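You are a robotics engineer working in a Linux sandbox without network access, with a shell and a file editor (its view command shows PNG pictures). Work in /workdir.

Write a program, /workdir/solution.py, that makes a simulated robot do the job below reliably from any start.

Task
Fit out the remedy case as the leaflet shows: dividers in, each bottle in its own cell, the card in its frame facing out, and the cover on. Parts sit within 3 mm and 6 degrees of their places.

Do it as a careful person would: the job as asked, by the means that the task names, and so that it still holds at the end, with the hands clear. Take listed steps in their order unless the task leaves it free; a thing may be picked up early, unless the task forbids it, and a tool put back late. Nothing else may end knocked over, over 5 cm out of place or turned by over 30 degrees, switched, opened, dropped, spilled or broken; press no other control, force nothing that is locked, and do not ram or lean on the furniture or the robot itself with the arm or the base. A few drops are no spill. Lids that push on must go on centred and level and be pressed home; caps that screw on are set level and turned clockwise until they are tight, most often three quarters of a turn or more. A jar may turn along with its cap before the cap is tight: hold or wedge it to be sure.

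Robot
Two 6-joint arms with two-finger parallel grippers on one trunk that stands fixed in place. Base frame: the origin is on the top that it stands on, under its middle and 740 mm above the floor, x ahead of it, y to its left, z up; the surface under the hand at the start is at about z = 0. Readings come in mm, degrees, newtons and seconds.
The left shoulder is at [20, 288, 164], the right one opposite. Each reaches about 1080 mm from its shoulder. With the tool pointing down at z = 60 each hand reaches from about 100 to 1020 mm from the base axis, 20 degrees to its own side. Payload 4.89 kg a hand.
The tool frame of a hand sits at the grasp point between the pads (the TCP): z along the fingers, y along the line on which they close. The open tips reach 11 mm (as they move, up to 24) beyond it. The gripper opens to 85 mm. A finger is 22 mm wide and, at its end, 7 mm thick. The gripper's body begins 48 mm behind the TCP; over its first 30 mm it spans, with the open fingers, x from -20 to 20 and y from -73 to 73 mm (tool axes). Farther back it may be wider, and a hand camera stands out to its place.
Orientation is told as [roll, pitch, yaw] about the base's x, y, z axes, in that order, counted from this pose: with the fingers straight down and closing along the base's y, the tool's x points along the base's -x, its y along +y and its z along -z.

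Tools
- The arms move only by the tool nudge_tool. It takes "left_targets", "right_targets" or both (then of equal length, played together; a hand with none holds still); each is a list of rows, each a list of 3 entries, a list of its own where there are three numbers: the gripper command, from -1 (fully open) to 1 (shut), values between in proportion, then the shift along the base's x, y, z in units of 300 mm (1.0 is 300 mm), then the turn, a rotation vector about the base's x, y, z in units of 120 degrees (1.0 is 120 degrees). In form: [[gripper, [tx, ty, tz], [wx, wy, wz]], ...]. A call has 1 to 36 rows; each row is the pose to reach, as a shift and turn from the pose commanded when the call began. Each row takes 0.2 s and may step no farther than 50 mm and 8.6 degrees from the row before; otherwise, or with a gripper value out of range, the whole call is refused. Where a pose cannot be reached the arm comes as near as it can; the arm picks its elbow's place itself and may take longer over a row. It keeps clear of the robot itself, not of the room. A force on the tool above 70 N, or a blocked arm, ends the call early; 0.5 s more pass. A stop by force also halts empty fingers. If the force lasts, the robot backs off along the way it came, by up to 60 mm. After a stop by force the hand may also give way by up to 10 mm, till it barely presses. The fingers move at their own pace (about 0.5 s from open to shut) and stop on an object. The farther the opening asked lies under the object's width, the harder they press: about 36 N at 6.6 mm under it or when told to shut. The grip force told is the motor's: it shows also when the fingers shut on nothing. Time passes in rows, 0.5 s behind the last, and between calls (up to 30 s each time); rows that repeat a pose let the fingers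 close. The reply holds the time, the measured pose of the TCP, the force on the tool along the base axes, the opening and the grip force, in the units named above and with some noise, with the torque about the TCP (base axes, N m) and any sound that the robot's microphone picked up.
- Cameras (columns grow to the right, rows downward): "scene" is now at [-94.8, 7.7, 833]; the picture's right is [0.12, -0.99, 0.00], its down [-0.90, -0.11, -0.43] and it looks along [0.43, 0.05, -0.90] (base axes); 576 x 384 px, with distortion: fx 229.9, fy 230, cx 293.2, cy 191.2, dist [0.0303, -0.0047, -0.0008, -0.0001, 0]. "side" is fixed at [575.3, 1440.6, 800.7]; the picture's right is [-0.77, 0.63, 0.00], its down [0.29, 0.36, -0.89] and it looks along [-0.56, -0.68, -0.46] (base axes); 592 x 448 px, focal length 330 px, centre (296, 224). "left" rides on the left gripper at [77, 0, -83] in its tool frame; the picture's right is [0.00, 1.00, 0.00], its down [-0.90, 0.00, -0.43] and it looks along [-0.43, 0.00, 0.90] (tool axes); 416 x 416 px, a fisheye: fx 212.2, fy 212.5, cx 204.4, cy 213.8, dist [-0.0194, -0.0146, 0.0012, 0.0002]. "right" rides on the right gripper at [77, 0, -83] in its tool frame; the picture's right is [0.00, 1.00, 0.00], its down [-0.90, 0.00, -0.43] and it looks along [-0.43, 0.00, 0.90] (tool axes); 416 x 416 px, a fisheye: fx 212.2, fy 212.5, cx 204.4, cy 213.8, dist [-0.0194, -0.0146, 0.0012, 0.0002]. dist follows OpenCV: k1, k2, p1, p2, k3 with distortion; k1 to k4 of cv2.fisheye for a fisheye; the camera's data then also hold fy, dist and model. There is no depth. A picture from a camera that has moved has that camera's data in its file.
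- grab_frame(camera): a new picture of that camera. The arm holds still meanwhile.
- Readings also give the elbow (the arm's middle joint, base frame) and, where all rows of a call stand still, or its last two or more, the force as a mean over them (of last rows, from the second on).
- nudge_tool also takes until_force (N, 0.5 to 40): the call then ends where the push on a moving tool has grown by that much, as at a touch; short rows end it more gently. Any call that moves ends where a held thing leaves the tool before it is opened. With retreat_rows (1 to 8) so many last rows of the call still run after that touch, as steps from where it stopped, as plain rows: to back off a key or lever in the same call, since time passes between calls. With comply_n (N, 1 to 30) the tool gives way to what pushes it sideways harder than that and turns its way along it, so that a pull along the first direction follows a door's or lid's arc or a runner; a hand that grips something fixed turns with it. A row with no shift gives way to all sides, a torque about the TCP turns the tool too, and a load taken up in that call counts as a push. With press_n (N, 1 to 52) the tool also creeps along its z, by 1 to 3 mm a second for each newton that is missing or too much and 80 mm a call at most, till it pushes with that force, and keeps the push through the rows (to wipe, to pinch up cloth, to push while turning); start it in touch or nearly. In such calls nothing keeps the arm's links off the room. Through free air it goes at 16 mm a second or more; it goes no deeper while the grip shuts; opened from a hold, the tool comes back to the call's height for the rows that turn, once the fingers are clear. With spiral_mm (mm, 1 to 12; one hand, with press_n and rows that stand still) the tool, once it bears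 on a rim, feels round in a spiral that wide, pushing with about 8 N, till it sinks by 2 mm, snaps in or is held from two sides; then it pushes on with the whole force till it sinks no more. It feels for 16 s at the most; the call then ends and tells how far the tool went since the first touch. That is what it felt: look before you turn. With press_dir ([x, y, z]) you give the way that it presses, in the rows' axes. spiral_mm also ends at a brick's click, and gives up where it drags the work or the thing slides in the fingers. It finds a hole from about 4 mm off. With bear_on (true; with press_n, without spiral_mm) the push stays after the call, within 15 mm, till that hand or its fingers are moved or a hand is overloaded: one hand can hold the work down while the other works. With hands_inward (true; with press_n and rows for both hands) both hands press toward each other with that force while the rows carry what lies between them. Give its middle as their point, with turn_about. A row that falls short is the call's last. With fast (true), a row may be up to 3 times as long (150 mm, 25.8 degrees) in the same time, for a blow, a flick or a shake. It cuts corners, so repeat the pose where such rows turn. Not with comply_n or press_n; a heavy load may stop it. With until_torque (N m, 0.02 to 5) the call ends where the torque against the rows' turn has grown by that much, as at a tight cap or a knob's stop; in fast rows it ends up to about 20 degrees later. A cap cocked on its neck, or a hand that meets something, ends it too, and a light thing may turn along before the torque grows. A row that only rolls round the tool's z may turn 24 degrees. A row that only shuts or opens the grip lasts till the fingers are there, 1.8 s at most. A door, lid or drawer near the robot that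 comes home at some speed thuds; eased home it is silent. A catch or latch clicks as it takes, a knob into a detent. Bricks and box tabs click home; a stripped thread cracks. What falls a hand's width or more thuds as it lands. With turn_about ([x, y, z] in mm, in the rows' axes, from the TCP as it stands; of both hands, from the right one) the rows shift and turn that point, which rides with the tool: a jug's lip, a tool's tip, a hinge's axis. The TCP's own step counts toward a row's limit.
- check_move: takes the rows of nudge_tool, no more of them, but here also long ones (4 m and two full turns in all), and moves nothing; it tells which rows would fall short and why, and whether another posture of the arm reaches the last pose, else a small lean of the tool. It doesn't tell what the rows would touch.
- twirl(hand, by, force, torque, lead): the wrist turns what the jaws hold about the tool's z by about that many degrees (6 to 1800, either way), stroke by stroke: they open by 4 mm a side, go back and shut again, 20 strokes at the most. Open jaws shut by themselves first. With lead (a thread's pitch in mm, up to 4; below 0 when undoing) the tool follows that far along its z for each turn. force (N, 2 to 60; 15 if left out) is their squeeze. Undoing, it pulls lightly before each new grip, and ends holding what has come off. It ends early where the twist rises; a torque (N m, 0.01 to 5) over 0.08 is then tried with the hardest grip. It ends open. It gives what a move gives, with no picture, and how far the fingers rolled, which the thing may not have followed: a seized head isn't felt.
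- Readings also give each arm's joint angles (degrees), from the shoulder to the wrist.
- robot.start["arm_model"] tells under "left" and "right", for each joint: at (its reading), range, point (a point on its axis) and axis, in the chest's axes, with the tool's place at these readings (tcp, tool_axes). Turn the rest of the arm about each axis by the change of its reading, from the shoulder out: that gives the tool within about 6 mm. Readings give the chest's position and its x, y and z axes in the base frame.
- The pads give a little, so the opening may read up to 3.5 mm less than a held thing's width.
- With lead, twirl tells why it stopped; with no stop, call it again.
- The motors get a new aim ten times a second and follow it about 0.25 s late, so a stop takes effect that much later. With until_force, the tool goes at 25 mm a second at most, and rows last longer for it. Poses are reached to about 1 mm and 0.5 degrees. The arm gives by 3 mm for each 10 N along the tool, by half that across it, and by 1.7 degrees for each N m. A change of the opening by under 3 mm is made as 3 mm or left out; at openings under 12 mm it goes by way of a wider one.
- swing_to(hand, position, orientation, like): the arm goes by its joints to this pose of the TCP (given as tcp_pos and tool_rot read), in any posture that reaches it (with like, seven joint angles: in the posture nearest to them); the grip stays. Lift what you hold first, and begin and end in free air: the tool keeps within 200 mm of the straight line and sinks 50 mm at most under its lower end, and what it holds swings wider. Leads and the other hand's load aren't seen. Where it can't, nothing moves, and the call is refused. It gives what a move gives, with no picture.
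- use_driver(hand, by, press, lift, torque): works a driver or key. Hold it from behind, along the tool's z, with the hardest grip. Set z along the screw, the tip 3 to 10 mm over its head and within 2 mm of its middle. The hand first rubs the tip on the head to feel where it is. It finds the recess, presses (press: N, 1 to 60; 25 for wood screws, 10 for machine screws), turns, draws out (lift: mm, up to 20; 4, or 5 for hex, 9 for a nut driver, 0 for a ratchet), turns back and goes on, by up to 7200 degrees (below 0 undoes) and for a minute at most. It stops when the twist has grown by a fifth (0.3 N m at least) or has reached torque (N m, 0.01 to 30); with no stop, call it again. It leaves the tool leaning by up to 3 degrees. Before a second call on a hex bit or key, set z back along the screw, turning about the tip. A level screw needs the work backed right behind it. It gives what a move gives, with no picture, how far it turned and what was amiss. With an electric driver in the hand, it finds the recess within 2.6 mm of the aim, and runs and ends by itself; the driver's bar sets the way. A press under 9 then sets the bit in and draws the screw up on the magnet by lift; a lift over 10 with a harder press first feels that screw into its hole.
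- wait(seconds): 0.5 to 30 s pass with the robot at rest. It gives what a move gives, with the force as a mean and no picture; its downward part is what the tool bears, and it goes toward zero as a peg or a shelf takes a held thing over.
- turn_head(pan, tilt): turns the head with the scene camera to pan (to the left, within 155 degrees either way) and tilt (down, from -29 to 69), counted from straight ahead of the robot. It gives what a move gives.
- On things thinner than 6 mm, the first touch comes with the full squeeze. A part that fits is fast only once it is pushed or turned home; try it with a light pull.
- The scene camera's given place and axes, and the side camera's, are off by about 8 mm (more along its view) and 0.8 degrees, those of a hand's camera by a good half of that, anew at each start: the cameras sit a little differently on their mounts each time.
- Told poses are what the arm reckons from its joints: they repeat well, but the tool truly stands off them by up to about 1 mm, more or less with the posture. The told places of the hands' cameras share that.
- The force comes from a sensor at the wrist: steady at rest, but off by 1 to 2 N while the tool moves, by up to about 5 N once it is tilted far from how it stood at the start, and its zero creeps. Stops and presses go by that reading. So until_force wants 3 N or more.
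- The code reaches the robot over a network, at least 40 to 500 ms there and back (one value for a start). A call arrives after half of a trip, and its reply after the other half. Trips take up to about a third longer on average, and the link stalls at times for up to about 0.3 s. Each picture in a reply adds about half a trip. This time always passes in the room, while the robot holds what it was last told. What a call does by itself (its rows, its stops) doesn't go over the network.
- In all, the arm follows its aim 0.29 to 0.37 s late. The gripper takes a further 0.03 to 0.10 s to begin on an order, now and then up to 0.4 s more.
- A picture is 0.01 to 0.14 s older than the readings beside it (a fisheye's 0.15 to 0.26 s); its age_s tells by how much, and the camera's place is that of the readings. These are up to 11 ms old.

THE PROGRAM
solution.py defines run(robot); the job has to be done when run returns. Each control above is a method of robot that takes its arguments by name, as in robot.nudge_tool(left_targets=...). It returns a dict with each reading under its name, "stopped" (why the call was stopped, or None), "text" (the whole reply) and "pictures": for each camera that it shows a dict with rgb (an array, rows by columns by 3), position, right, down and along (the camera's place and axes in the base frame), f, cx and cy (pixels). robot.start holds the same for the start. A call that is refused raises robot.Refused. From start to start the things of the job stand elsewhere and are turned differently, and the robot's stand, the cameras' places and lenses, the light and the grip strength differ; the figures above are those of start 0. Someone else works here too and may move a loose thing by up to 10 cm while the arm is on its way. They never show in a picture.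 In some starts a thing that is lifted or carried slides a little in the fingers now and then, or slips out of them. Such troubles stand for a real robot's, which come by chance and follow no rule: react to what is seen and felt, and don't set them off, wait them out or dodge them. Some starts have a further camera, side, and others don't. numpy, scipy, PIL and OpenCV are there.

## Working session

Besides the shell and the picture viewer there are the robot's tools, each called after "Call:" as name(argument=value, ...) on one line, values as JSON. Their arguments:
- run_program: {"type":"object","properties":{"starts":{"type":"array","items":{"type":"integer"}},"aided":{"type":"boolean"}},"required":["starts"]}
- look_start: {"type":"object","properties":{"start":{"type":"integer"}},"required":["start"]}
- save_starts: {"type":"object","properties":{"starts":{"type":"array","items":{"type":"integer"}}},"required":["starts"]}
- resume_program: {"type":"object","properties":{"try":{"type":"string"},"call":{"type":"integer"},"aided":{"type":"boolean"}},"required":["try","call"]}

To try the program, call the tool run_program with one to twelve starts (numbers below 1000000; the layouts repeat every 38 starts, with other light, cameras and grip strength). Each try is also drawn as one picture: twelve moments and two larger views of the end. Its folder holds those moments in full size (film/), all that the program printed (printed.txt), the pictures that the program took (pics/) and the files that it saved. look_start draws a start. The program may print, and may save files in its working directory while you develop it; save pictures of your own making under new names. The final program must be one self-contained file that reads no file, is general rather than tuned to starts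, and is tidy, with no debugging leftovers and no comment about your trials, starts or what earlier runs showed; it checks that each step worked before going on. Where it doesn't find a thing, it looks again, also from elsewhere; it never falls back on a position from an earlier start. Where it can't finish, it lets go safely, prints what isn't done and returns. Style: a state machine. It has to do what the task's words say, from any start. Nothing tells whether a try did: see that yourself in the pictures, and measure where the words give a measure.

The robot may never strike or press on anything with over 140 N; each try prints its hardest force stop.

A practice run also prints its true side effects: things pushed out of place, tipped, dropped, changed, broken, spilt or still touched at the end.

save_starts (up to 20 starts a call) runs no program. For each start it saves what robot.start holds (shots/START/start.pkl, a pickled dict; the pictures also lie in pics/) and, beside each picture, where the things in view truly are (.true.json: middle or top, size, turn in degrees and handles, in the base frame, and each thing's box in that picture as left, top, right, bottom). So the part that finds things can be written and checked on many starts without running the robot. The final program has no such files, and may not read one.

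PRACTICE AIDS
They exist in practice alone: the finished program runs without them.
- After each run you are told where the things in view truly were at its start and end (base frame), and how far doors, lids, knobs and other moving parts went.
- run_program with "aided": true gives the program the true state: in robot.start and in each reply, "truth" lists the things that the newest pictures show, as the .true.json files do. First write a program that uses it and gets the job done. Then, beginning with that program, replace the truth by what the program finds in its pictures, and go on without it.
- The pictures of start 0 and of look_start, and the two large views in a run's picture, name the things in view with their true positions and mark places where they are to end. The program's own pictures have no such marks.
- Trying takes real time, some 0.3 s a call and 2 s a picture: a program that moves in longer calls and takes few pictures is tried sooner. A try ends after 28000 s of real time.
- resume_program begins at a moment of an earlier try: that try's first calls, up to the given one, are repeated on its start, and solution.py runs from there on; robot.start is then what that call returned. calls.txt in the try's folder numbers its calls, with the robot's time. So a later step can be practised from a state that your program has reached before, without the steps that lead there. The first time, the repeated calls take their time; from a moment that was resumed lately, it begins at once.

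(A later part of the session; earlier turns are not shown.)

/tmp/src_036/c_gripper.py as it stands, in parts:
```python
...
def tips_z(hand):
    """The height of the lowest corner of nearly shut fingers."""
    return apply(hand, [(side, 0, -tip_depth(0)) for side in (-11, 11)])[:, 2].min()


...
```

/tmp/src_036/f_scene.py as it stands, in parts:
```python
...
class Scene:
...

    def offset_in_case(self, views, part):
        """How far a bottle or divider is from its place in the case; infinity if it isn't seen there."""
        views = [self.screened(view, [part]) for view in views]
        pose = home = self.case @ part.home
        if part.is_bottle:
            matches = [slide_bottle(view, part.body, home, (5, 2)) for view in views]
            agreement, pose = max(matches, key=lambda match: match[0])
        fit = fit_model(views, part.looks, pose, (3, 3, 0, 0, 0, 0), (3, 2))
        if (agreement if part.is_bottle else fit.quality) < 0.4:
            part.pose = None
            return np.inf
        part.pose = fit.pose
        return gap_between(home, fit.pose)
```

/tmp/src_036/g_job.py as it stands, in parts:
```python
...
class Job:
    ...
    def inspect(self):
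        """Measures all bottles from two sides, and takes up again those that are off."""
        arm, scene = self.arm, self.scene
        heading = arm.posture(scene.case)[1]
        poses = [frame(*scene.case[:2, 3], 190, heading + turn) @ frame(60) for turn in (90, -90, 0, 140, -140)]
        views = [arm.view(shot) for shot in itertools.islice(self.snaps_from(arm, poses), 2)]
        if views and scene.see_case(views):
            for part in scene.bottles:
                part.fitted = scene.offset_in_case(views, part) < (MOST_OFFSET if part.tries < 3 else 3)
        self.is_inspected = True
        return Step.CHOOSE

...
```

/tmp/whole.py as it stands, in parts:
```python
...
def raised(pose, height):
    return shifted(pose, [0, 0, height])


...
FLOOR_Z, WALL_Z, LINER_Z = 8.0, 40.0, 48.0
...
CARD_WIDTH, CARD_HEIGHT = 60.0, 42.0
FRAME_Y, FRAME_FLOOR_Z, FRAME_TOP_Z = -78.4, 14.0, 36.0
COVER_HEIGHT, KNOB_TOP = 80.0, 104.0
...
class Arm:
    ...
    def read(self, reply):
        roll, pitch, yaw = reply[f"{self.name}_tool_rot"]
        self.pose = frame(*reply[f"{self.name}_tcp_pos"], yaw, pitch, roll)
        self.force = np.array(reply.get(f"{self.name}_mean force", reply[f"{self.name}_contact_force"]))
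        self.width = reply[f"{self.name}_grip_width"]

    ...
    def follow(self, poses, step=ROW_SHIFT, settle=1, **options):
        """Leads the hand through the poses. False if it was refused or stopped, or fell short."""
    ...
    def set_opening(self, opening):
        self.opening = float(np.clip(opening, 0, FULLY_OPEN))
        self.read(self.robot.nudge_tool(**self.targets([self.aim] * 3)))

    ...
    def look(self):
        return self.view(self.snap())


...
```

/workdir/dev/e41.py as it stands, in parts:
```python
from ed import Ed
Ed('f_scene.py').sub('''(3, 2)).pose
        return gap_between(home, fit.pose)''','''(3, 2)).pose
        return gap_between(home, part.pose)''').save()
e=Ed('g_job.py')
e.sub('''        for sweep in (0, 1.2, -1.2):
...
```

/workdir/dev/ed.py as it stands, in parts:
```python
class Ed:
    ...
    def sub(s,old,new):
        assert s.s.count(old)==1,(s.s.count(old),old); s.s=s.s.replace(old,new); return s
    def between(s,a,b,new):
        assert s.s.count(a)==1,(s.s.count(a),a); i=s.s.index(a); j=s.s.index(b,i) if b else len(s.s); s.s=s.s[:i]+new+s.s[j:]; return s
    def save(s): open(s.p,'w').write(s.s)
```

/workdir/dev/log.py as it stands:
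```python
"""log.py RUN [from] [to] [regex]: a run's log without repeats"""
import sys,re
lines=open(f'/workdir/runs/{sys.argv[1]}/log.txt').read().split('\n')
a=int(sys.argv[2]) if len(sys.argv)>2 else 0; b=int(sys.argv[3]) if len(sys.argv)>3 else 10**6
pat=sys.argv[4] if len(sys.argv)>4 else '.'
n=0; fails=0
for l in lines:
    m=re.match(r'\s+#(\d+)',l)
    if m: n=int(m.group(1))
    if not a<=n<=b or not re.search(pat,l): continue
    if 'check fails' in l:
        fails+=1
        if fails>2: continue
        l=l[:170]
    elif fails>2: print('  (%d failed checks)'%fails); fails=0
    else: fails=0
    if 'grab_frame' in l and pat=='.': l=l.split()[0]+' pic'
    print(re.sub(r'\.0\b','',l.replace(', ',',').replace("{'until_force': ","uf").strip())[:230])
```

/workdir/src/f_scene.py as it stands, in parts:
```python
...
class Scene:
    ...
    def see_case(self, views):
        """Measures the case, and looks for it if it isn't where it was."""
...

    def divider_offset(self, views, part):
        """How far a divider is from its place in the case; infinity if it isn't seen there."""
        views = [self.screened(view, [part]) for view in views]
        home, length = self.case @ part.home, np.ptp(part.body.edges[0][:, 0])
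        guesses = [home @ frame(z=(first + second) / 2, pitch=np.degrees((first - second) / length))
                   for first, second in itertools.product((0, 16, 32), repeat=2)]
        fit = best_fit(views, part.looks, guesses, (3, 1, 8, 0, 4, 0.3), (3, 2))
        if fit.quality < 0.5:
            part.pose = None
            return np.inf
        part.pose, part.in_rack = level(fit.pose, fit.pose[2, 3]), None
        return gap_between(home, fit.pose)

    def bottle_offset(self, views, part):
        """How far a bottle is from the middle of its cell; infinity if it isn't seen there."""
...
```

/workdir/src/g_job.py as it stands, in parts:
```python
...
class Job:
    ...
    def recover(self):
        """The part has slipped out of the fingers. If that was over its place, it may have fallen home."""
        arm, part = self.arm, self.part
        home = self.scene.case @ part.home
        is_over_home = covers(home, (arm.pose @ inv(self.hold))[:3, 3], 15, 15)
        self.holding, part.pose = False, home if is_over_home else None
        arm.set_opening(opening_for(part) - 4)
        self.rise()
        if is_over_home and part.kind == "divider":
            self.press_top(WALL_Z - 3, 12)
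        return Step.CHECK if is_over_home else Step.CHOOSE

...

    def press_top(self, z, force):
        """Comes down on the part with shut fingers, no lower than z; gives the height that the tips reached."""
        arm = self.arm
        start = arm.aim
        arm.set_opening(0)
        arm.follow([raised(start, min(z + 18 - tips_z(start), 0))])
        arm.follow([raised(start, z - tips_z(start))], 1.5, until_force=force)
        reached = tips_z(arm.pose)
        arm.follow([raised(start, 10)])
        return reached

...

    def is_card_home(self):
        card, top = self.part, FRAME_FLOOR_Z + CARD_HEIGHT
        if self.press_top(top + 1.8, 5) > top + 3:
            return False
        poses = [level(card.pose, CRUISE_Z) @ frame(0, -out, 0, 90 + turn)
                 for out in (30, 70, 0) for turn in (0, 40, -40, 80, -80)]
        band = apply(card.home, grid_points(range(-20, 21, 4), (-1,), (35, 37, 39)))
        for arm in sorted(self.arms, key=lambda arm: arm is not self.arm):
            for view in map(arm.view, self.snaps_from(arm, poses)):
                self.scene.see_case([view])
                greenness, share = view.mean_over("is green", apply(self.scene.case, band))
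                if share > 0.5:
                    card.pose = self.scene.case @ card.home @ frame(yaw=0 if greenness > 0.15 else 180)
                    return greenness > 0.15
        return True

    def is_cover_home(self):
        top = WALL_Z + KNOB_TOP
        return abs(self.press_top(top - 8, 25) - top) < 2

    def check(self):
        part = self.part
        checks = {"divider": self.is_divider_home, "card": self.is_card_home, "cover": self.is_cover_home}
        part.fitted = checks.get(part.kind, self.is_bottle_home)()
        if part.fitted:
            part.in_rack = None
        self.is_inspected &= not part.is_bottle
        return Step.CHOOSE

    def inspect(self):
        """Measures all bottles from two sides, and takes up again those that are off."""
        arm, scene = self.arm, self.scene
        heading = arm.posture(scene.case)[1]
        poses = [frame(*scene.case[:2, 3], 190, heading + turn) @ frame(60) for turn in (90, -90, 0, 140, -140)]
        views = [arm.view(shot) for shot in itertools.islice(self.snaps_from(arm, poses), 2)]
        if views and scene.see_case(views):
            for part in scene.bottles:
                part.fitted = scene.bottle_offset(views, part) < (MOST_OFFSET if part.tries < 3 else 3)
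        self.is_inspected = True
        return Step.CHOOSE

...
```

```bash
cd /workdir/dev; cat > e42.py <<'EOF'
from ed import Ed
old=open('/tmp/src_036/f_scene.py').read()
tail=old[old.index('    def offset_in_case(self, views, part):'):]
Ed('f_scene.py').between('    def divider_offset(self, views, part):',None,tail).save()
e=Ed('g_job.py')
e.between('''    def press_top(self, z, force):''','''    def is_card_home(self):''','''    def feel_top(self, top, depth, force):
        """Comes down on the part with shut fingers, to a depth below where its top belongs; gives how high it is."""
        arm = self.arm
        start = arm.aim
        arm.set_opening(0)
        heights = np.r_[np.arange(min(44, tips_z(start) - top), 10, -5), np.linspace(10, -depth, 10 + depth)]
        poses = [raised(start, top + height - tips_z(start)) for height in heights]
        arm.follow(poses[:1])
        arm.follow(poses[1:], until_force=force)
        excess = tips_z(arm.pose) - top
        arm.follow([raised(start, 10)])
        return excess

    def is_seen_home(self):
        views = [self.arm.look()]
        return self.scene.see_case(views) and self.scene.offset_in_case(views, self.part) < 4

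    def is_divider_home(self):
        """From above it doesn't show if an end has stayed up, so that is felt."""
        if not self.is_seen_home():
            return False
        divider, excess = self.part, self.feel_top(WALL_Z, 1, 6)
        divider.pose, divider.in_rack = raised(divider.pose, max(excess, 0)), None
        return excess < 3

''')
e.sub('''        card, top = self.part, FRAME_FLOOR_Z + CARD_HEIGHT
        if self.press_top(top + 1.8, 5) > top + 3:
''','''        card = self.part
        if self.feel_top(FRAME_FLOOR_Z + CARD_HEIGHT, -2, 5) > 3:
''')
e.sub('''        top = WALL_Z + KNOB_TOP
        return abs(self.press_top(top - 8, 25) - top) < 2
''','''        return abs(self.feel_top(WALL_Z + KNOB_TOP, 8, 25)) < 2
''')
e.sub('checks.get(part.kind, self.is_bottle_home)()','checks.get(part.kind, self.is_seen_home)()')
e.sub('scene.bottle_offset(views, part) < (MOST','scene.offset_in_case(views, part) < (MOST')
e.sub('''        if is_over_home and part.kind == "divider":
            self.press_top(WALL_Z - 3, 12)
''','')
e.save()
EOF
python3 e42.py; cat ../src/c_gripper.py; diff /tmp/src_036/g_job.py ../src/g_job.py; cat build.py | head -60; cat drop7.py
```

```text
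# ---------------------------------------------------------------- the gripper

# A hand's pose is that of its TCP with z up along the wrist, x away from the camera and y along
# the line on which the fingers close; with no yaw, pitch or roll the fingers point straight down.
CAMERA_PLACE = np.array([-77.0, 0.0, 82.6])
WRIST_HEIGHT = 242.0
FULLY_OPEN = 85.0


def tip_depth(opening):
    """How far the finger tips reach beyond the TCP."""
    return float(np.interp(opening, [0, 20, 42, 64, 85], [24, 24, 22, 18, 11]))


def tips_z(hand):
    """The height of the lowest corner of nearly shut fingers."""
    return apply(hand, [(side, 0, -tip_depth(0)) for side in (-11, 11)])[:, 2].min()


def finger_boxes(opening):
    half, tip = opening / 2, -tip_depth(opening)
    boxes = [(-20, 20, -42, 42, 54, 90)]
    for side in (-1, 1):
        boxes += [(-11, 11, side * half, side * (half + 6.5), tip, tip + 10),
                  (-11, 11, side * half, side * (half + 11.5), tip + 10, tip + 42),
                  (-20, 20, side * (half + 4), side * (half + 31), tip + 42, tip + 66),
                  (-20, 20, side * min(half + 4, 14), side * (61 + half / 3), tip + 66, 85)]
    return boxes


@cache
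def hand_body(opening):
    """The fingers with the camera and the wrist."""
    return Solid(finger_boxes(opening) + [(-98, -20, -22, 22, 66, 125), (-42, 42, -42, 42, 85, 280)])


def finger_screen(opening):
    """What the fingers hide from the camera."""
    return Solid(finger_boxes(opening + 3))


478c478
<         """Learns from the part's resting on a rim how far it has slid down in the fingers."""
---
>         """Learns from the part's resting on a rim how far it has slid in the fingers."""
482c482
<         may_have_risen = self.part.kind == "divider" and self.part.tries > 1
---
>         may_have_risen = self.part.kind == "divider"
554,560c554,556
<         for sweep in (0, 1.2, -1.2):
<             z = self.foot_z()
<             search = [(4, z - 1, z - 1, -sweep), (12, z - 2, z - 2, sweep)] if sweep else []
<             self.sway_down([(0, z + 1, z + 1, 0), *search, (24, FLOOR_Z - 6, FLOOR_Z - 6, 0)], side, 0.6, 14)
<             if self.foot_z() < FLOOR_Z + 2 or not self.is_held():
<                 return True
<         return False
---
>         z = self.foot_z() + 1
>         self.sway_down([(0, z, z, 0), (24, FLOOR_Z - 6, FLOOR_Z - 6, 0)], side, 0.6, 9)
>         return self.foot_z() < FLOOR_Z + 2
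623,624d618
<         if is_over_home and part.kind == "divider":
<             self.press_top(WALL_Z - 3, 12)
629,630c623,624
<     def press_top(self, z, force):
<         """Comes down on the part with shut fingers, no lower than z; gives the height that the tips reached."""
---
>     def feel_top(self, top, depth, force):
>         """Comes down on the part with shut fingers, to a depth below where its top belongs; gives how high it is."""
634,636c628,632
<         arm.follow([raised(start, min(z + 18 - tips_z(start), 0))])
<         arm.follow([raised(start, z - tips_z(start))], 1.5, until_force=force)
<         reached = tips_z(arm.pose)
---
>         heights = np.r_[np.arange(min(44, tips_z(start) - top), 10, -5), np.linspace(10, -depth, 10 + depth)]
>         poses = [raised(start, top + height - tips_z(start)) for height in heights]
>         arm.follow(poses[:1])
>         arm.follow(poses[1:], until_force=force)
>         excess = tips_z(arm.pose) - top
638c634,646
<         return reached
---
>         return excess
> 
>     def is_seen_home(self):
>         views = [self.arm.look()]
>         return self.scene.see_case(views) and self.scene.offset_in_case(views, self.part) < 4
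> 
>     def is_divider_home(self):
>         """From above it doesn't show if an end has stayed up, so that is felt."""
>         if not self.is_seen_home():
>             return False
>         divider, excess = self.part, self.feel_top(WALL_Z, 1, 6)
>         divider.pose, divider.in_rack = raised(divider.pose, max(excess, 0)), None
>         return excess < 3
641,642c649,650
<         card, top = self.part, FRAME_FLOOR_Z + CARD_HEIGHT
<         if self.press_top(top + 1.8, 5) > top + 3:
---
>         card = self.part
>         if self.feel_top(FRAME_FLOOR_Z + CARD_HEIGHT, -2, 5) > 3:
657,658c665
<         top = WALL_Z + KNOB_TOP
<         return abs(self.press_top(top - 8, 25) - top) < 2
---
>         return abs(self.feel_top(WALL_Z + KNOB_TOP, 8, 25)) < 2
661,668c668,670
<         part, scene = self.part, self.scene
<         if part is scene.cover:
<             part.fitted = self.is_cover_home()
<         elif part is scene.card:
<             part.fitted = self.is_card_home()
<         else:
<             view = self.arm.look()
<             part.fitted = scene.see_case([view]) and scene.offset_in_case([view], part) < 4
---
>         part = self.part
>         checks = {"divider": self.is_divider_home, "card": self.is_card_home, "cover": self.is_cover_home}
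>         part.fitted = checks.get(part.kind, self.is_seen_home)()
"""build.py clean | dev [stop=NAME] [resume=RUN:CALL] [code=...]"""
import glob,sys,pickle
src=''.join(open(f).read() for f in sorted(glob.glob('/workdir/src/[a-y]_*.py')))
if sys.argv[1]!='clean':
    opts=''
    for a in sys.argv[2:]:
        k,v=a.split('=',1)
        if k=='stop': opts+=f'STOP_AFTER = {v!r}\n'
        if k=='code': opts+=open(v).read()+'\n'
        if k=='resume':
            run,call=v.split(':'); rec,states=pickle.load(open(f'/workdir/runs/{run}/rec.pkl','rb'))
            st=[s for s in states if s[0]==int(call)][-1]; print('resume at',st[:2])
            opts+=f'RESUME = {st!r}\nRESUME_START = { {k:v for k,v in rec[0][2].items() if k in ("arm_model","chest position","chest axes")}!r}\n'
    src+=open('/workdir/dev/tail.py').read().replace('#OPTIONS',opts)
open('/workdir/solution.py','w').write(src)
compile(src,'solution.py','exec')
# test hook: lets some bottles fall over the case, to practise the recovery
_DROP = {"yellow dropper bottle", "green spray bottle"}
_hover = Job.hover
def _dropping_hover(self):
    ok = _hover(self)
    if not ok or self.part.name not in _DROP: return ok
    _DROP.discard(self.part.name); arm = self.arm
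    rng = np.random.default_rng(int(abs(self.scene.case[0, 3]) * 10) + len(_DROP))
    for _ in range(10):
        pose = shifted(arm.aim, [*rng.uniform(-35, 35, 2), 0])
        if self.is_passable(arm, pose, self.hold) and arm.can_follow([pose]): arm.follow([pose]); break
    arm.set_opening(self.part.width + 16); arm.follow([raised(arm.aim, 30)]); arm.set_opening(0)
    _log("     DROPPED", self.part.name, [(t["name"][:6], np.round(apply(inv(self.scene.case), t["centre"])).tolist(), t["tilt"]) for t in arm.robot.grab_frame(camera=arm.name)["truth"] if t["tilt"] > 2])
    return False
Job.hover = _dropping_hover
```

```bash
cd /workdir; python3 dev/build.py dev resume=036_start95:98 "stop=short divider 3"
```

```text
resume at (98, 'release')
```

Call:
resume_program(try="036_start95", call=98, aided=true)

```text
start 95: the program ran to its end; ended at 541 s after 165 calls; force stops 0; side effects: none; picture: runs/037_start95/film.png
truly, at the start (base frame, mm): walnut remedy case middle [277.0, 96.0, 24.0], turned -89.0 degrees; long divider middle [344.0, 368.0, 22.0], turned -71.0 degrees; long divider middle [378.0, 380.0, 22.0], turned -71.0 degrees; short divider middle [242.0, 333.0, 22.0], turned -71.0 degrees; short divider middle [276.0, 344.0, 22.0], turned -71.0 degrees; short divider middle [310.0, 356.0, 22.0], turned -71.0 degrees; yarrow dropper bottle middle [421.0, -79.0, 52.0], turned 99.0 degrees; arnica dropper bottle middle [276.0, -277.0, 52.0], turned 122.0 degrees; valerian dropper bottle middle [416.0, -165.0, 52.0], turned -81.0 degrees; nettle dropper bottle middle [143.0, 136.0, 52.0], turned -122.0 degrees; sage spray bottle middle [527.0, -84.0, 47.0], turned -74.0 degrees; chamomile spray bottle middle [113.0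, -238.0, 47.0], turned 62.0 degrees; hawthorn spray bottle middle [96.0, 29.0, 47.0], turned 165.0 degrees; juniper spray bottle middle [152.0, 47.0, 47.0], turned -90.0 degrees; skullcap pill bottle middle [495.0, -266.0, 35.0], turned -72.0 degrees; fennel pill bottle middle [344.0, -90.0, 35.0], turned -53.0 degrees
truly, at the end (base frame, mm): walnut remedy case middle [275.0, 92.0, 24.0], turned -91.0 degrees; long divider middle [257.0, 93.0, 24.0], turned 89.0 degrees; long divider middle [301.0, 92.0, 24.0], turned -91.0 degrees; short divider middle [280.0, 136.0, 24.0], turned -1.0 degrees; short divider middle [278.0, 48.0, 24.0], turned -1.0 degrees; short divider middle [279.0, 92.0, 24.0], turned -1.0 degrees; yarrow dropper bottle middle [421.0, -79.0, 52.0], turned 99.0 degrees; arnica dropper bottle middle [276.0, -277.0, 52.0], turned 122.0 degrees; valerian dropper bottle middle [416.0, -165.0, 52.0], turned -81.0 degrees; nettle dropper bottle middle [143.0, 136.0, 52.0], turned -122.0 degrees; sage spray bottle middle [527.0, -84.0, 47.0], turned -74.0 degrees; chamomile spray bottle middle [113.0, -238.0, 47.0], turned 62.0 degrees; hawthorn spray bottle middle [96.0, 29.0, 47.0], turned 165.0 degrees; juniper spray bottle middle [152.0, 47.0, 47.0], turned -90.0 degrees; skullcap pill bottle middle [495.0, -266.0, 35.0], turned -72.0 degrees; fennel pill bottle middle [344.0, -90.0, 35.0], turned -53.0 degrees
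calls 263 real 649 cpu 23 tries 1321200000000000000
```

```bash
cd /workdir; python3 dev/log.py 037_start95 98 270 | grep -v '^fit \(fit_in\|nlarg\|see_rack\|see_case\)' | cut -c1-135 | grep -v ' pic$' | head -175
```

```text
#99 211s l rows 3  pos [259.3,91.2,43.4] rot [-0.4,24.1,-89.1] F [-1,-0.2,0.1] T [0.03,-0.13,-0.03] w 16.8
#100 213s l rows 6  pos [258.4,91.6,160.5] rot [-0.3,23.9,-89.1] F [-0.8,0.1,-0.8] T [0.04,-0.1,-0.03] w 16.8
CHECK long divider 2
fit offset_in_case q 0.89 n 104 at [257.3,97.7,8,0,0,-89.8] moved [0.2,0.4,0,0,0,0]
#102 216s l rows 3  pos [258.4,91.5,160.3] rot [-0.3,23.9,-89.1] F [-0.6,0,-0.6] T [0.05,-0.07,-0.02] w 0
#103 217s l rows 3  pos [258,91.9,111] rot [-0.3,24,-89.1] F [-1,-0.4,0] T [0.07,-0.11,-0.03] w 0
#104 219s l rows 18 uf6} pos [258.8,91.1,80.4] rot [-0.3,23.9,-89.1] F [-1.3,-0.6,1.8] T [-0.04,-0.07,-0.02] w 0 STOP stopped in row 8 
#105 221s l rows 3  pos [258.5,92.2,170.4] rot [-0.2,23.8,-89.1] F [-0.8,0.1,0.2] T [-0.01,-0.11,-0.03] w 0
CHOOSE
APPROACH long divider 2
#107 223s l rows 6  pos [257.5,97.6,160.1] rot [0.1,-0.1,-89.7] F [-0.1,0.8,0.3] T [-0.09,0.01,0.01] w 0
#108 224s l rows 3  pos [257.5,97.6,160.1] rot [0.1,-0.1,-89.7] F [0.3,0.7,0.3] T [-0.08,0.04,0.01] w 20.8
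GRASP long divider 2
#110 226s l rows 4  pos [256.9,95.9,86.2] rot [0,0,-89.7] F [0.4,0.2,0.6] T [-0.02,0.09,0.01] w 20.8
#111 228s l rows 7 uf6} pos [257.7,95.4,56.9] rot [0.1,-0.1,-90.2] F [0.1,-0.2,0.6] T [0.03,0.04,0.02] w 20.8
#112 230s l rows 3  pos [257.6,95.4,56.9] rot [0.1,-0.1,-90] F [-0.4,0.1,0.9] T [-0.02,-0.04,0.13] w 4
held long divider [-3.6,0.4,-16.9] tilt 10
fit see_hold q 0.53 n 114 at [256.7,96.4,22,0.1,-0.1,-90.2] moved [-1,-0.9,0,0,0,-0.2]
CARRY long divider 2
#114 232s l rows 9  pos [257.6,95.2,119.8] rot [0.2,-0.1,-90.2] F [-0.7,-0.1,0.1] T [0.03,-0.07,0] w 0 STOP stopped in row 5 (left hand
RECOVER long divider 2
#115 233s l rows 3  pos [257.6,95.2,120] rot [0.1,-0.1,-90.2] F [-0.5,-0.3,0.1] T [0.04,-0.06,0] w 16.8
#116 235s l rows 2  pos [257.6,95.5,160.1] rot [0.1,-0.1,-90.2] F [0.1,-0.1,-0.1] T [0.03,0.03,-0.02] w 16.8
CHECK long divider 2
fit offset_in_case q 0.91 n 108 at [256.6,99.7,8,0,0,-90.6] moved [-1.3,0.2,0,0,0,-0]
#118 237s l rows 3  pos [257.6,95.5,160] rot [0.1,-0.1,-90.2] F [0,-0.1,0.1] T [0.03,0.02,-0.02] w 0
#119 238s l rows 3  pos [257.9,94.9,108] rot [0.1,-0.1,-90.2] F [0.5,0.4,0.9] T [-0.04,0.1,0.01] w 0
#120 240s l rows 18 uf6} pos [258.1,94.7,80.7] rot [0.1,-0.1,-90.2] F [0,-0.6,2.1] T [-0.03,0.03,0.03] w 0 STOP stopped in row 8 (left 
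#121 242s l rows 3  pos [257,96,170.2] rot [0.1,-0.1,-90.2] F [0.2,0.1,0] T [0,0.05,-0.01] w 0
CHOOSE
APPROACH long divider 2
#123 243s l rows 4  pos [256.2,100.3,160.4] rot [0.1,-0.1,-90.7] F [-0.4,0.2,0.5] T [-0.02,-0.04,0.01] w 0
#124 245s l rows 3  pos [256.2,100.3,160.4] rot [0.1,-0.1,-90.7] F [0,0.3,0.8] T [-0.03,0.02,0.01] w 20.8
GRASP long divider 2
#126 247s l rows 4  pos [255.7,100.1,88.7] rot [0.1,-0.1,-90.7] F [0.1,-0.3,0.7] T [0.04,0.05,0.01] w 20.8
#127 249s l rows 7 uf6} pos [256.1,99.5,59.8] rot [0.1,-0.1,-90.7] F [-0.3,0,0.9] T [0.02,-0.02,0.02] w 20.8
#128 250s l rows 3  pos [256,99.5,59.8] rot [0.1,-0.1,-90.6] F [-0.7,0.2,1] T [-0.05,0,0.1] w 4
TRUTH walnut remedy case [276,99,24] yaw -90 -> [274,99,24] yaw -90 tilt 0
held long divider [0.5,-0,-19.8] tilt 11
fit see_hold q 0.51 n 110 at [255.2,98.8,24.7,0.1,-0.1,-90.8] moved [0.7,-0.8,0,0,0,-0.2]
CARRY long divider 2
#130 253s l rows 9  pos [256,99.7,164.9] rot [0.1,-0.1,-90.7] F [-0.6,0.9,-0.1] T [-0.12,-0.07,0] w 4
#132 255s l rows 4  pos [256.7,85,165] rot [0.1,-0.1,-90.2] F [0,-0.3,0.9] T [0.05,0.03,0] w 4
held long divider [-0,0.3,-20] tilt 11
INSERT long divider 2
#135 258s l rows 4  pos [212.2,100.3,97.8] rot [0,-0.3,-90.8] F [0,-0.2,1.7] T [-0.12,0.02,0.03] w 4
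#136 262s l rows 19 uf14} pos [212,99.7,75.8] rot [0.1,-0.2,-90.8] F [-1.1,0.5,14.4] T [0,0.04,-0.01] w 4
#137 264s l rows 6  pos [255.9,99.9,80.6] rot [0,0,-90.8] F [-0.5,0.2,-0.1] T [-0.03,-0.04,0] w 4
held long divider [-0.1,0.1,-12.6] tilt 0
fit see_hold q 0.76 n 104 at [254.8,100.3,52.8,-0.1,0.2,-91.5] moved [-1,-0.3,0,0,0,-0.6]
fit see_hold q 0.77 n 104 at [254.8,100.3,52.8,-0.1,0.2,-91.5] moved [-1,-0.3,0,0,0,-0.6]
#139 266s l rows 2  pos [255.5,100.9,80.2] rot [0.4,1.5,-90.3] F [-0.5,0.3,0.3] T [-0.03,-0.05,0] w 4
#140 274s l rows 36 uf8} pos [256.7,100.5,67.8] rot [0,1.7,-90.4] F [-1.1,0.5,0.8] T [-0.07,-0.06,-0.02] w 4
#141 279s l rows 22 uf8} pos [254.9,92.8,62.1] rot [-0.2,0.2,-90.6] F [1.1,-0.4,0.4] T [0.06,0.14,0.04] w 4
TRUTH walnut remedy case [274,98,24] yaw -90 -> [274,94,24] yaw -91 tilt 0
#142 280s l rows 2  pos [255.5,93.9,63.4] rot [-0.2,0.2,-90.6] F [0.2,0,0.2] T [0,0.06,0.01] w 4
#143 285s l rows 26 uf9} pos [255.2,93.7,36.2] rot [0.3,-0.1,-90.6] F [0.8,0.3,1.2] T [-0.16,-0.02,0.03] w 4 STOP stopped in row 24 (le
RELEASE long divider 2
#144 287s l rows 3  pos [253.7,93.6,35.1] rot [0.3,-0.1,-90.6] F [0.4,0.5,0.9] T [-0.05,0.08,0.01] w 16.8
#145 289s l rows 6  pos [253.8,93.5,159.7] rot [0.3,-0.1,-90.6] F [0.2,-0.6,-0.3] T [0.09,0.06,0] w 16.8
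CHECK long divider 2
fit offset_in_case q 0.96 n 136 at [254.4,94.3,8,0,0,-91.4] moved [0.2,-0.3,0,0,0,0]
#147 291s l rows 3  pos [253.9,93.5,159.5] rot [0.3,-0.1,-90.6] F [0.3,-0.4,0.1] T [0.06,0.08,-0.01] w 0
#148 292s l rows 3  pos [254.1,93.4,107.6] rot [0.3,-0.1,-90.6] F [-0.6,-0.3,0.8] T [0.05,-0.05,0.02] w 0
#149 297s l rows 18 uf6} pos [254.2,93.1,63.6] rot [0.3,-0.1,-90.6] F [0.3,0.2,3.5] T [0.06,0.07,0.01] w 0
#150 298s l rows 4  pos [253.5,93.9,169.7] rot [0.3,-0.1,-90.6] F [-0.1,0.1,0.3] T [-0.02,0.01,-0.02] w 0
CHOOSE
APPROACH short divider 1
#152 302s l rows 10  pos [315.5,350.5,159.5] rot [-0.2,23.8,-71.7] F [-1,0.3,0.7] T [-0.08,-0.12,-0.02] w 0
#153 304s l rows 3  pos [315.5,350.4,159.5] rot [-0.1,23.8,-71.7] F [-1.2,0.3,0.5] T [-0.06,-0.15,-0.03] w 20.8
GRASP short divider 1
#155 306s l rows 5  pos [315.3,350.2,72.3] rot [-0.2,23.8,-71.7] F [-0.8,0.5,0.6] T [-0.1,-0.1,0] w 20.8
#156 308s l rows 7 uf6} pos [315.6,350.4,43] rot [-0.2,23.8,-71.7] F [-1.2,0.3,0.3] T [-0.07,-0.15,-0.02] w 20.8
#157 310s l rows 3  pos [315.7,350.4,43.2] rot [-0.1,23.8,-71.7] F [-0.9,0.6,0.4] T [-0.04,-0.19,-0.03] w 4
held short divider [2,-0.5,-22.3] tilt 0
fit see_hold q 0.95 n 68 at [312.6,356.7,6,-0.1,-0.2,-72.3] moved [-0.2,-0.8,0,0,0,-0.6]
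CARRY short divider 1
#159 313s l rows 10  pos [314.7,350.3,167.2] rot [-0.2,23.8,-71.7] F [-0.8,0.4,-0.4] T [-0.04,-0.07,-0.02] w 4
#161 316s l rows 13  pos [298,95.1,166.6] rot [0,24,-0.8] F [-0.9,0.5,0.7] T [-0.07,-0.12,0.07] w 4
held short divider [2,-0.2,-21.7] tilt 0
INSERT short divider 1
#164 319s l rows 5  pos [282.5,5.5,99.2] rot [0,23.9,-0.8] F [-0.4,0.7,0.8] T [-0.09,-0.05,0.08] w 4
#165 323s l rows 19 uf14} pos [283.1,5.4,84.9] rot [0,23.9,-0.8] F [-0.7,0.5,0.2] T [-0.05,-0.08,0.08] w 4 STOP stopped in row 15 (left
#166 325s l rows 8  pos [284.5,93,90.1] rot [0,24,-0.8] F [-0.7,0.4,0.7] T [-0.06,-0.11,0.07] w 4
held short divider [0.9,-0.1,-20.5] tilt 0
fit see_hold q 0.91 n 68 at [276.4,92.2,53.2,-0,0.1,-1.4] moved [-1,-0.1,0,0,0,-0]
fit see_hold q 0.93 n 68 at [276.4,92.2,53.2,-0,0.1,-1.4] moved [-1,-0.1,0,0,0,-0]
#168 327s l rows 2  pos [286.1,93.3,89.6] rot [0.1,25.9,-0.8] F [-0.6,0,0.3] T [-0.01,-0.07,0.05] w 4
#169 335s l rows 36 uf8} pos [286.2,93.4,76.5] rot [0.3,26.6,-0.5] F [-1.1,0.9,-0.1] T [-0.12,-0.12,0.11] w 4
#170 340s l rows 22 uf8} pos [288.3,93.4,71.7] rot [-0.2,24.2,-0.6] F [-0.4,0.3,1] T [-0.07,-0.06,0.09] w 4
TRUTH walnut remedy case [274,94,24] yaw -91 -> [276,93,24] yaw -91 tilt 0
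#171 342s l rows 2  pos [288.3,93.3,73] rot [-0.2,24.2,-0.7] F [-0.8,0.5,-0.2] T [-0.08,-0.06,0.08] w 4
#172 344s l rows 26 uf9} pos [287.6,93,62.1] rot [0.3,24,-0.4] F [-1.2,-0.1,1.4] T [-0.01,-0.02,0.07] w 4 STOP stopped in row 11 (left 
CARRY short divider 1
#173 347s l rows 8  pos [288.1,94.4,167.2] rot [0.3,23.9,-0.5] F [-0.9,0.7,-0.3] T [-0.1,-0.07,0.07] w 4
#175 348s l rows 4  pos [301.5,93,165.8] rot [-0.4,23.9,-0.8] F [-1.2,0.6,0.2] T [-0.08,-0.15,0.08] w 4
held short divider [0.8,0,-20.2] tilt 9
INSERT short divider 1
#178 351s l rows 5  pos [285.6,6.2,100] rot [0.2,24,-0.8] F [-1.3,0,0.7] T [0,-0.19,0.05] w 4
#179 355s l rows 20 uf14} pos [286.1,5.6,81.9] rot [0,23.8,-0.9] F [-0.7,1.1,0.2] T [-0.15,-0.08,0.12] w 4 STOP stopped in row 17 (left
#180 357s l rows 8  pos [288.1,93.8,87.4] rot [0,23.8,-0.9] F [-0.5,-0.6,0.4] T [0.07,-0.07,0.02] w 4
held short divider [-0.4,0.1,-19.2] tilt 0
fit see_hold q 0.87 n 66 at [280.3,92.9,53.5,0,0,-1.7] moved [0.2,-0.1,0,0,0,-0.2]
fit see_hold q 0.87 n 66 at [280.3,92.9,53.5,0,0,-1.7] moved [0.2,-0.1,0,0,0,-0.2]
#182 359s l rows 2  pos [287.8,93.8,87.5] rot [-0.1,22,-0.9] F [0.1,-0.4,0.4] T [0.05,0.01,0.02] w 4
#183 367s l rows 36 uf8} pos [287.9,93.6,74.4] rot [0.1,20.9,-0.7] F [-0.3,1.3,0.3] T [-0.07,-0.06,0.04] w 4
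#184 372s l rows 22 uf8} pos [285.5,93.5,69.5] rot [0.1,23.9,-0.6] F [-0.5,0.3,0.6] T [-0.05,-0.09,0.08] w 4
#185 374s l rows 2  pos [285.7,93.6,70.3] rot [0.1,23.8,-0.6] F [-0.7,0.4,0] T [-0.06,-0.06,0.08] w 4
#186 379s l rows 26 uf9} pos [286,93.4,41.3] rot [0.1,24,-0.6] F [-0.6,0.9,1.9] T [-0.11,-0.03,0.07] w 4 STOP stopped in row 24 (left h
RELEASE short divider 1
#187 380s l rows 3  pos [286.2,92.6,41.1] rot [0.1,24,-0.6] F [-1.2,1.3,0.7] T [-0.17,-0.15,0.12] w 16.8
#188 383s l rows 6  pos [285.8,92.7,159.7] rot [0.1,23.9,-0.6] F [-0.5,0.2,0.3] T [-0.04,-0.06,0.04] w 16.8
CHECK short divider 1
fit offset_in_case q 1.00 n 72 at [278.1,92.1,8,0,0,-1.5] moved [-0,0.1,0,0,0,-0]
#190 385s l rows 3  pos [285.9,92.6,159.6] rot [0.1,24,-0.6] F [-0.3,0.2,0.2] T [-0.03,-0.01,0.05] w 0
#191 386s l rows 3  pos [286.3,92.5,110.2] rot [0.1,24,-0.6] F [-0.5,0.3,0.8] T [-0.06,-0.07,0.08] w 0
#192 390s l rows 18 uf6} pos [285.7,92.8,65.9] rot [0.1,24,-0.6] F [-1.3,0.6,3.9] T [-0.07,-0.12,0.07] w 0
#193 392s l rows 4  pos [286.1,92.8,169.5] rot [0.1,23.9,-0.6] F [-0.6,0.4,0.3] T [-0.06,-0.06,0.06] w 0
CHOOSE
APPROACH short divider 2
#195 396s l rows 13  pos [280.1,338.4,159.7] rot [0,23.8,-71.3] F [-1.2,0.5,-0.1] T [-0.06,-0.14,-0.03] w 0
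#196 398s l rows 3  pos [280.1,338.4,159.7] rot [0,23.8,-71.8] F [-1.3,-0.1,0.5] T [0,-0.16,-0.04] w 20.8
GRASP short divider 2
#198 400s l rows 5  pos [279.6,338.4,73] rot [-0.1,23.8,-72.3] F [-1,0.8,1.2] T [-0.18,-0.13,0] w 20.8
#199 402s l rows 7 uf6} pos [279.6,338.4,43.2] rot [0,23.8,-72.3] F [-1.2,0.4,1] T [-0.12,-0.15,-0.03] w 20.8
#200 403s l rows 3  pos [279.6,338.4,43.3] rot [0,23.8,-72.3] F [-1.6,0.3,1.4] T [-0.11,-0.17,-0.03] w 4
held short divider [2.1,-0.5,-22.3] tilt 1
fit see_hold q 0.94 n 68 at [276.6,344.4,6,0,-0.2,-72.8] moved [0.1,-1,0,0,0,-0.5]
CARRY short divider 2
#202 406s l rows 10  pos [278.8,338.3,167.4] rot [0,23.8,-72.3] F [-1.1,-0.1,0.3] T [-0.03,-0.13,-0.05] w 4
#204 410s l rows 13  pos [297.8,48.9,167.6] rot [-0.1,24.1,-1.2] F [-0.1,0.6,0.5] T [-0.07,-0.01,0.08] w 4
held short divider [4.2,0,-26.1] tilt 0
INSERT short divider 2
#207 412s l rows 4  pos [283.5,5.7,98.9] rot [-0.1,24,-1.2] F [-0.5,0.4,0.7] T [-0.07,-0.07,0.08] w 4
#208 415s l rows 19 uf14} pos [283.4,5.8,88.4] rot [-0.1,24.2,-1.2] F [-0.9,1.1,1.9] T [-0.12,-0.12,0.11] w 4 STOP stopped in row 13 (l
#209 417s l rows 6  pos [283.6,48.8,92.9] rot [-0.1,24.1,-1.2] F [-0.7,0.5,0.4] T [-0.07,-0.1,0.06] w 4
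held short divider [3.7,0.1,-24.5] tilt 0
fit see_hold q 0.85 n 68 at [276.6,48.1,52.5,0,-0.1,-2] moved [-0.1,0.2,-0,0,0,-0.3]
fit see_hold q 0.85 n 68 at [276.6,48.1,52.5,0,-0.1,-2] moved [-0.1,0.1,-0,0,0,-0.3]
#211 419s l rows 2  pos [284.8,49.7,92.9] rot [0,26,-0.6] F [-1.1,0.2,0.4] T [-0.03,-0.14,0.07] w 4
#212 427s l rows 36 uf8} pos [285.4,49.6,80] rot [0,26.7,-0.6] F [-0.9,-0.1,0.8] T [-0.09,-0.15,0.06] w 4
#213 432s l rows 22 uf8} pos [287.5,48.3,76.1] rot [-0.1,24.4,-0.5] F [-0.7,0.9,-0.1] T [-0.11,-0.03,0.12] w 4
#214 434s l rows 2  pos [286.8,48.9,77.1] rot [-0.1,24.4,-0.5] F [-0.8,0.9,-0.3] T [-0.11,-0.06,0.1] w 4
#215 439s l rows 26 uf9} pos [286.6,48.5,48.6] rot [0.2,24.2,-0.3] F [-0.3,1.6,0.9] T [-0.08,-0.08,0.1] w 4 STOP stopped in row 24 (lef
RELEASE short divider 2
#216 440s l rows 3  pos [286.9,47.3,47.7] rot [0.2,24.2,-0.3] F [-1.4,0.5,0.2] T [-0.07,-0.16,0.07] w 16.8
#217 442s l rows 5  pos [287.3,47.3,159.6] rot [0.2,24.1,-0.3] F [-0.5,0.3,0.1] T [-0.05,-0.04,0.05] w 16.8
CHECK short divider 2
fit offset_in_case q 0.97 n 93 at [279.7,47,8,0,0,-1.2] moved [-0.1,-0.2,0,0,0,-0]
#219 444s l rows 3  pos [287.4,47.2,159.5] rot [0.2,24.2,-0.3] F [-0.4,0.5,0.2] T [-0.08,-0.04,0.07] w 0
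#220 446s l rows 3  pos [287.2,47.2,110.6] rot [0,24,-0.4] F [-1.3,0.5,0.3] T [-0.08,-0.17,0.07] w 0
#221 450s l rows 18 uf6} pos [287.4,47,65.9] rot [0,23.9,-0.4] F [-1,0.8,3.1] T [-0.1,-0.11,0.11] w 0
#222 452s l rows 4  pos [286.9,47.4,169.4] rot [0,23.9,-0.4] F [-0.6,0.5,0] T [-0.07,-0.04,0.06] w 0
CHOOSE
APPROACH short divider 3
#224 456s l rows 13  pos [243.4,330.6,159.4] rot [-0.2,10.1,-72.5] F [0,-0.1,0.6] T [0,0.01,0.01] w 0
#225 457s l rows 3  pos [243.5,330.6,159.4] rot [-0.2,10.1,-72.5] F [-0.3,0.2,0.9] T [-0.04,-0.02,0] w 20.8
GRASP short divider 3
#227 460s l rows 5  pos [242.5,330.4,71.6] rot [-0.3,10.1,-72.9] F [-0.6,0.9,1] T [-0.14,-0.05,0.03] w 20.8
#228 462s l rows 7 uf6} pos [242.1,330.2,43.3] rot [-0.2,10.1,-72.9] F [-0.5,0.9,1.4] T [-0.16,-0.05,0.02] w 20.8
#229 463s l rows 3  pos [242,330.3,43.4] rot [0.1,9.7,-72.9] F [-0.5,0.7,1] T [-0.13,-0.02,0.03] w 4
held short divider [1.1,0.8,-21.5] tilt 0
fit see_hold q 0.97 n 72 at [240.6,332.5,6,0.1,-0.3,-73.5] moved [0.3,-0.7,0,0,0,-0.6]
CARRY short divider 3
#231 466s l rows 10  pos [241.9,329.7,168.5] rot [0.1,9.7,-72.9] F [-0.5,0.3,0.2] T [-0.05,-0.05,-0.03] w 4
#233 470s l rows 13  pos [298.2,135.8,167.9] rot [-0.1,10.2,-0.6] F [-0.1,0.8,0.3] T [-0.1,0.01,0.04] w 4
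held short divider [0.7,0.2,-22.1] tilt 0
INSERT short divider 3
#236 472s l rows 4  pos [284,180.1,99.5] rot [0.1,10.1,-0.6] F [0.4,0.5,1] T [-0.07,0.06,0.04] w 4
#237 476s l rows 19 uf14} pos [284,179.7,84.4] rot [0.1,10.1,-0.6] F [-0.1,0.7,0.6] T [-0.09,0,0.04] w 4 STOP stopped in row 15 (left h
#238 478s l rows 6  pos [283.2,136.2,90.1] rot [0.1,10.1,-0.6] F [-1,0.6,0.2] T [-0.09,-0.11,0.04] w 4
held short divider [0.2,-0.3,-19.4] tilt 0
fit see_hold q 0.93 n 72 at [279.5,135.5,53.7,0,0,-1.3] moved [-0.9,-0.1,0,0,0,-0.1]
fit see_hold q 0.93 n 72 at [279.5,135.5,53.7,0,0,-1.3] moved [-0.9,-0.1,0,0,0,-0.1]
#240 480s l rows 2  pos [283.9,136.9,89.1] rot [0.2,12,-0.6] F [-0.4,0.5,0.7] T [-0.08,-0.03,0.04] w 4
```

```bash
cd /workdir; python3 dev/build.py dev; awk 'length>120' src/*.py | head
```

```text
(no output)
```

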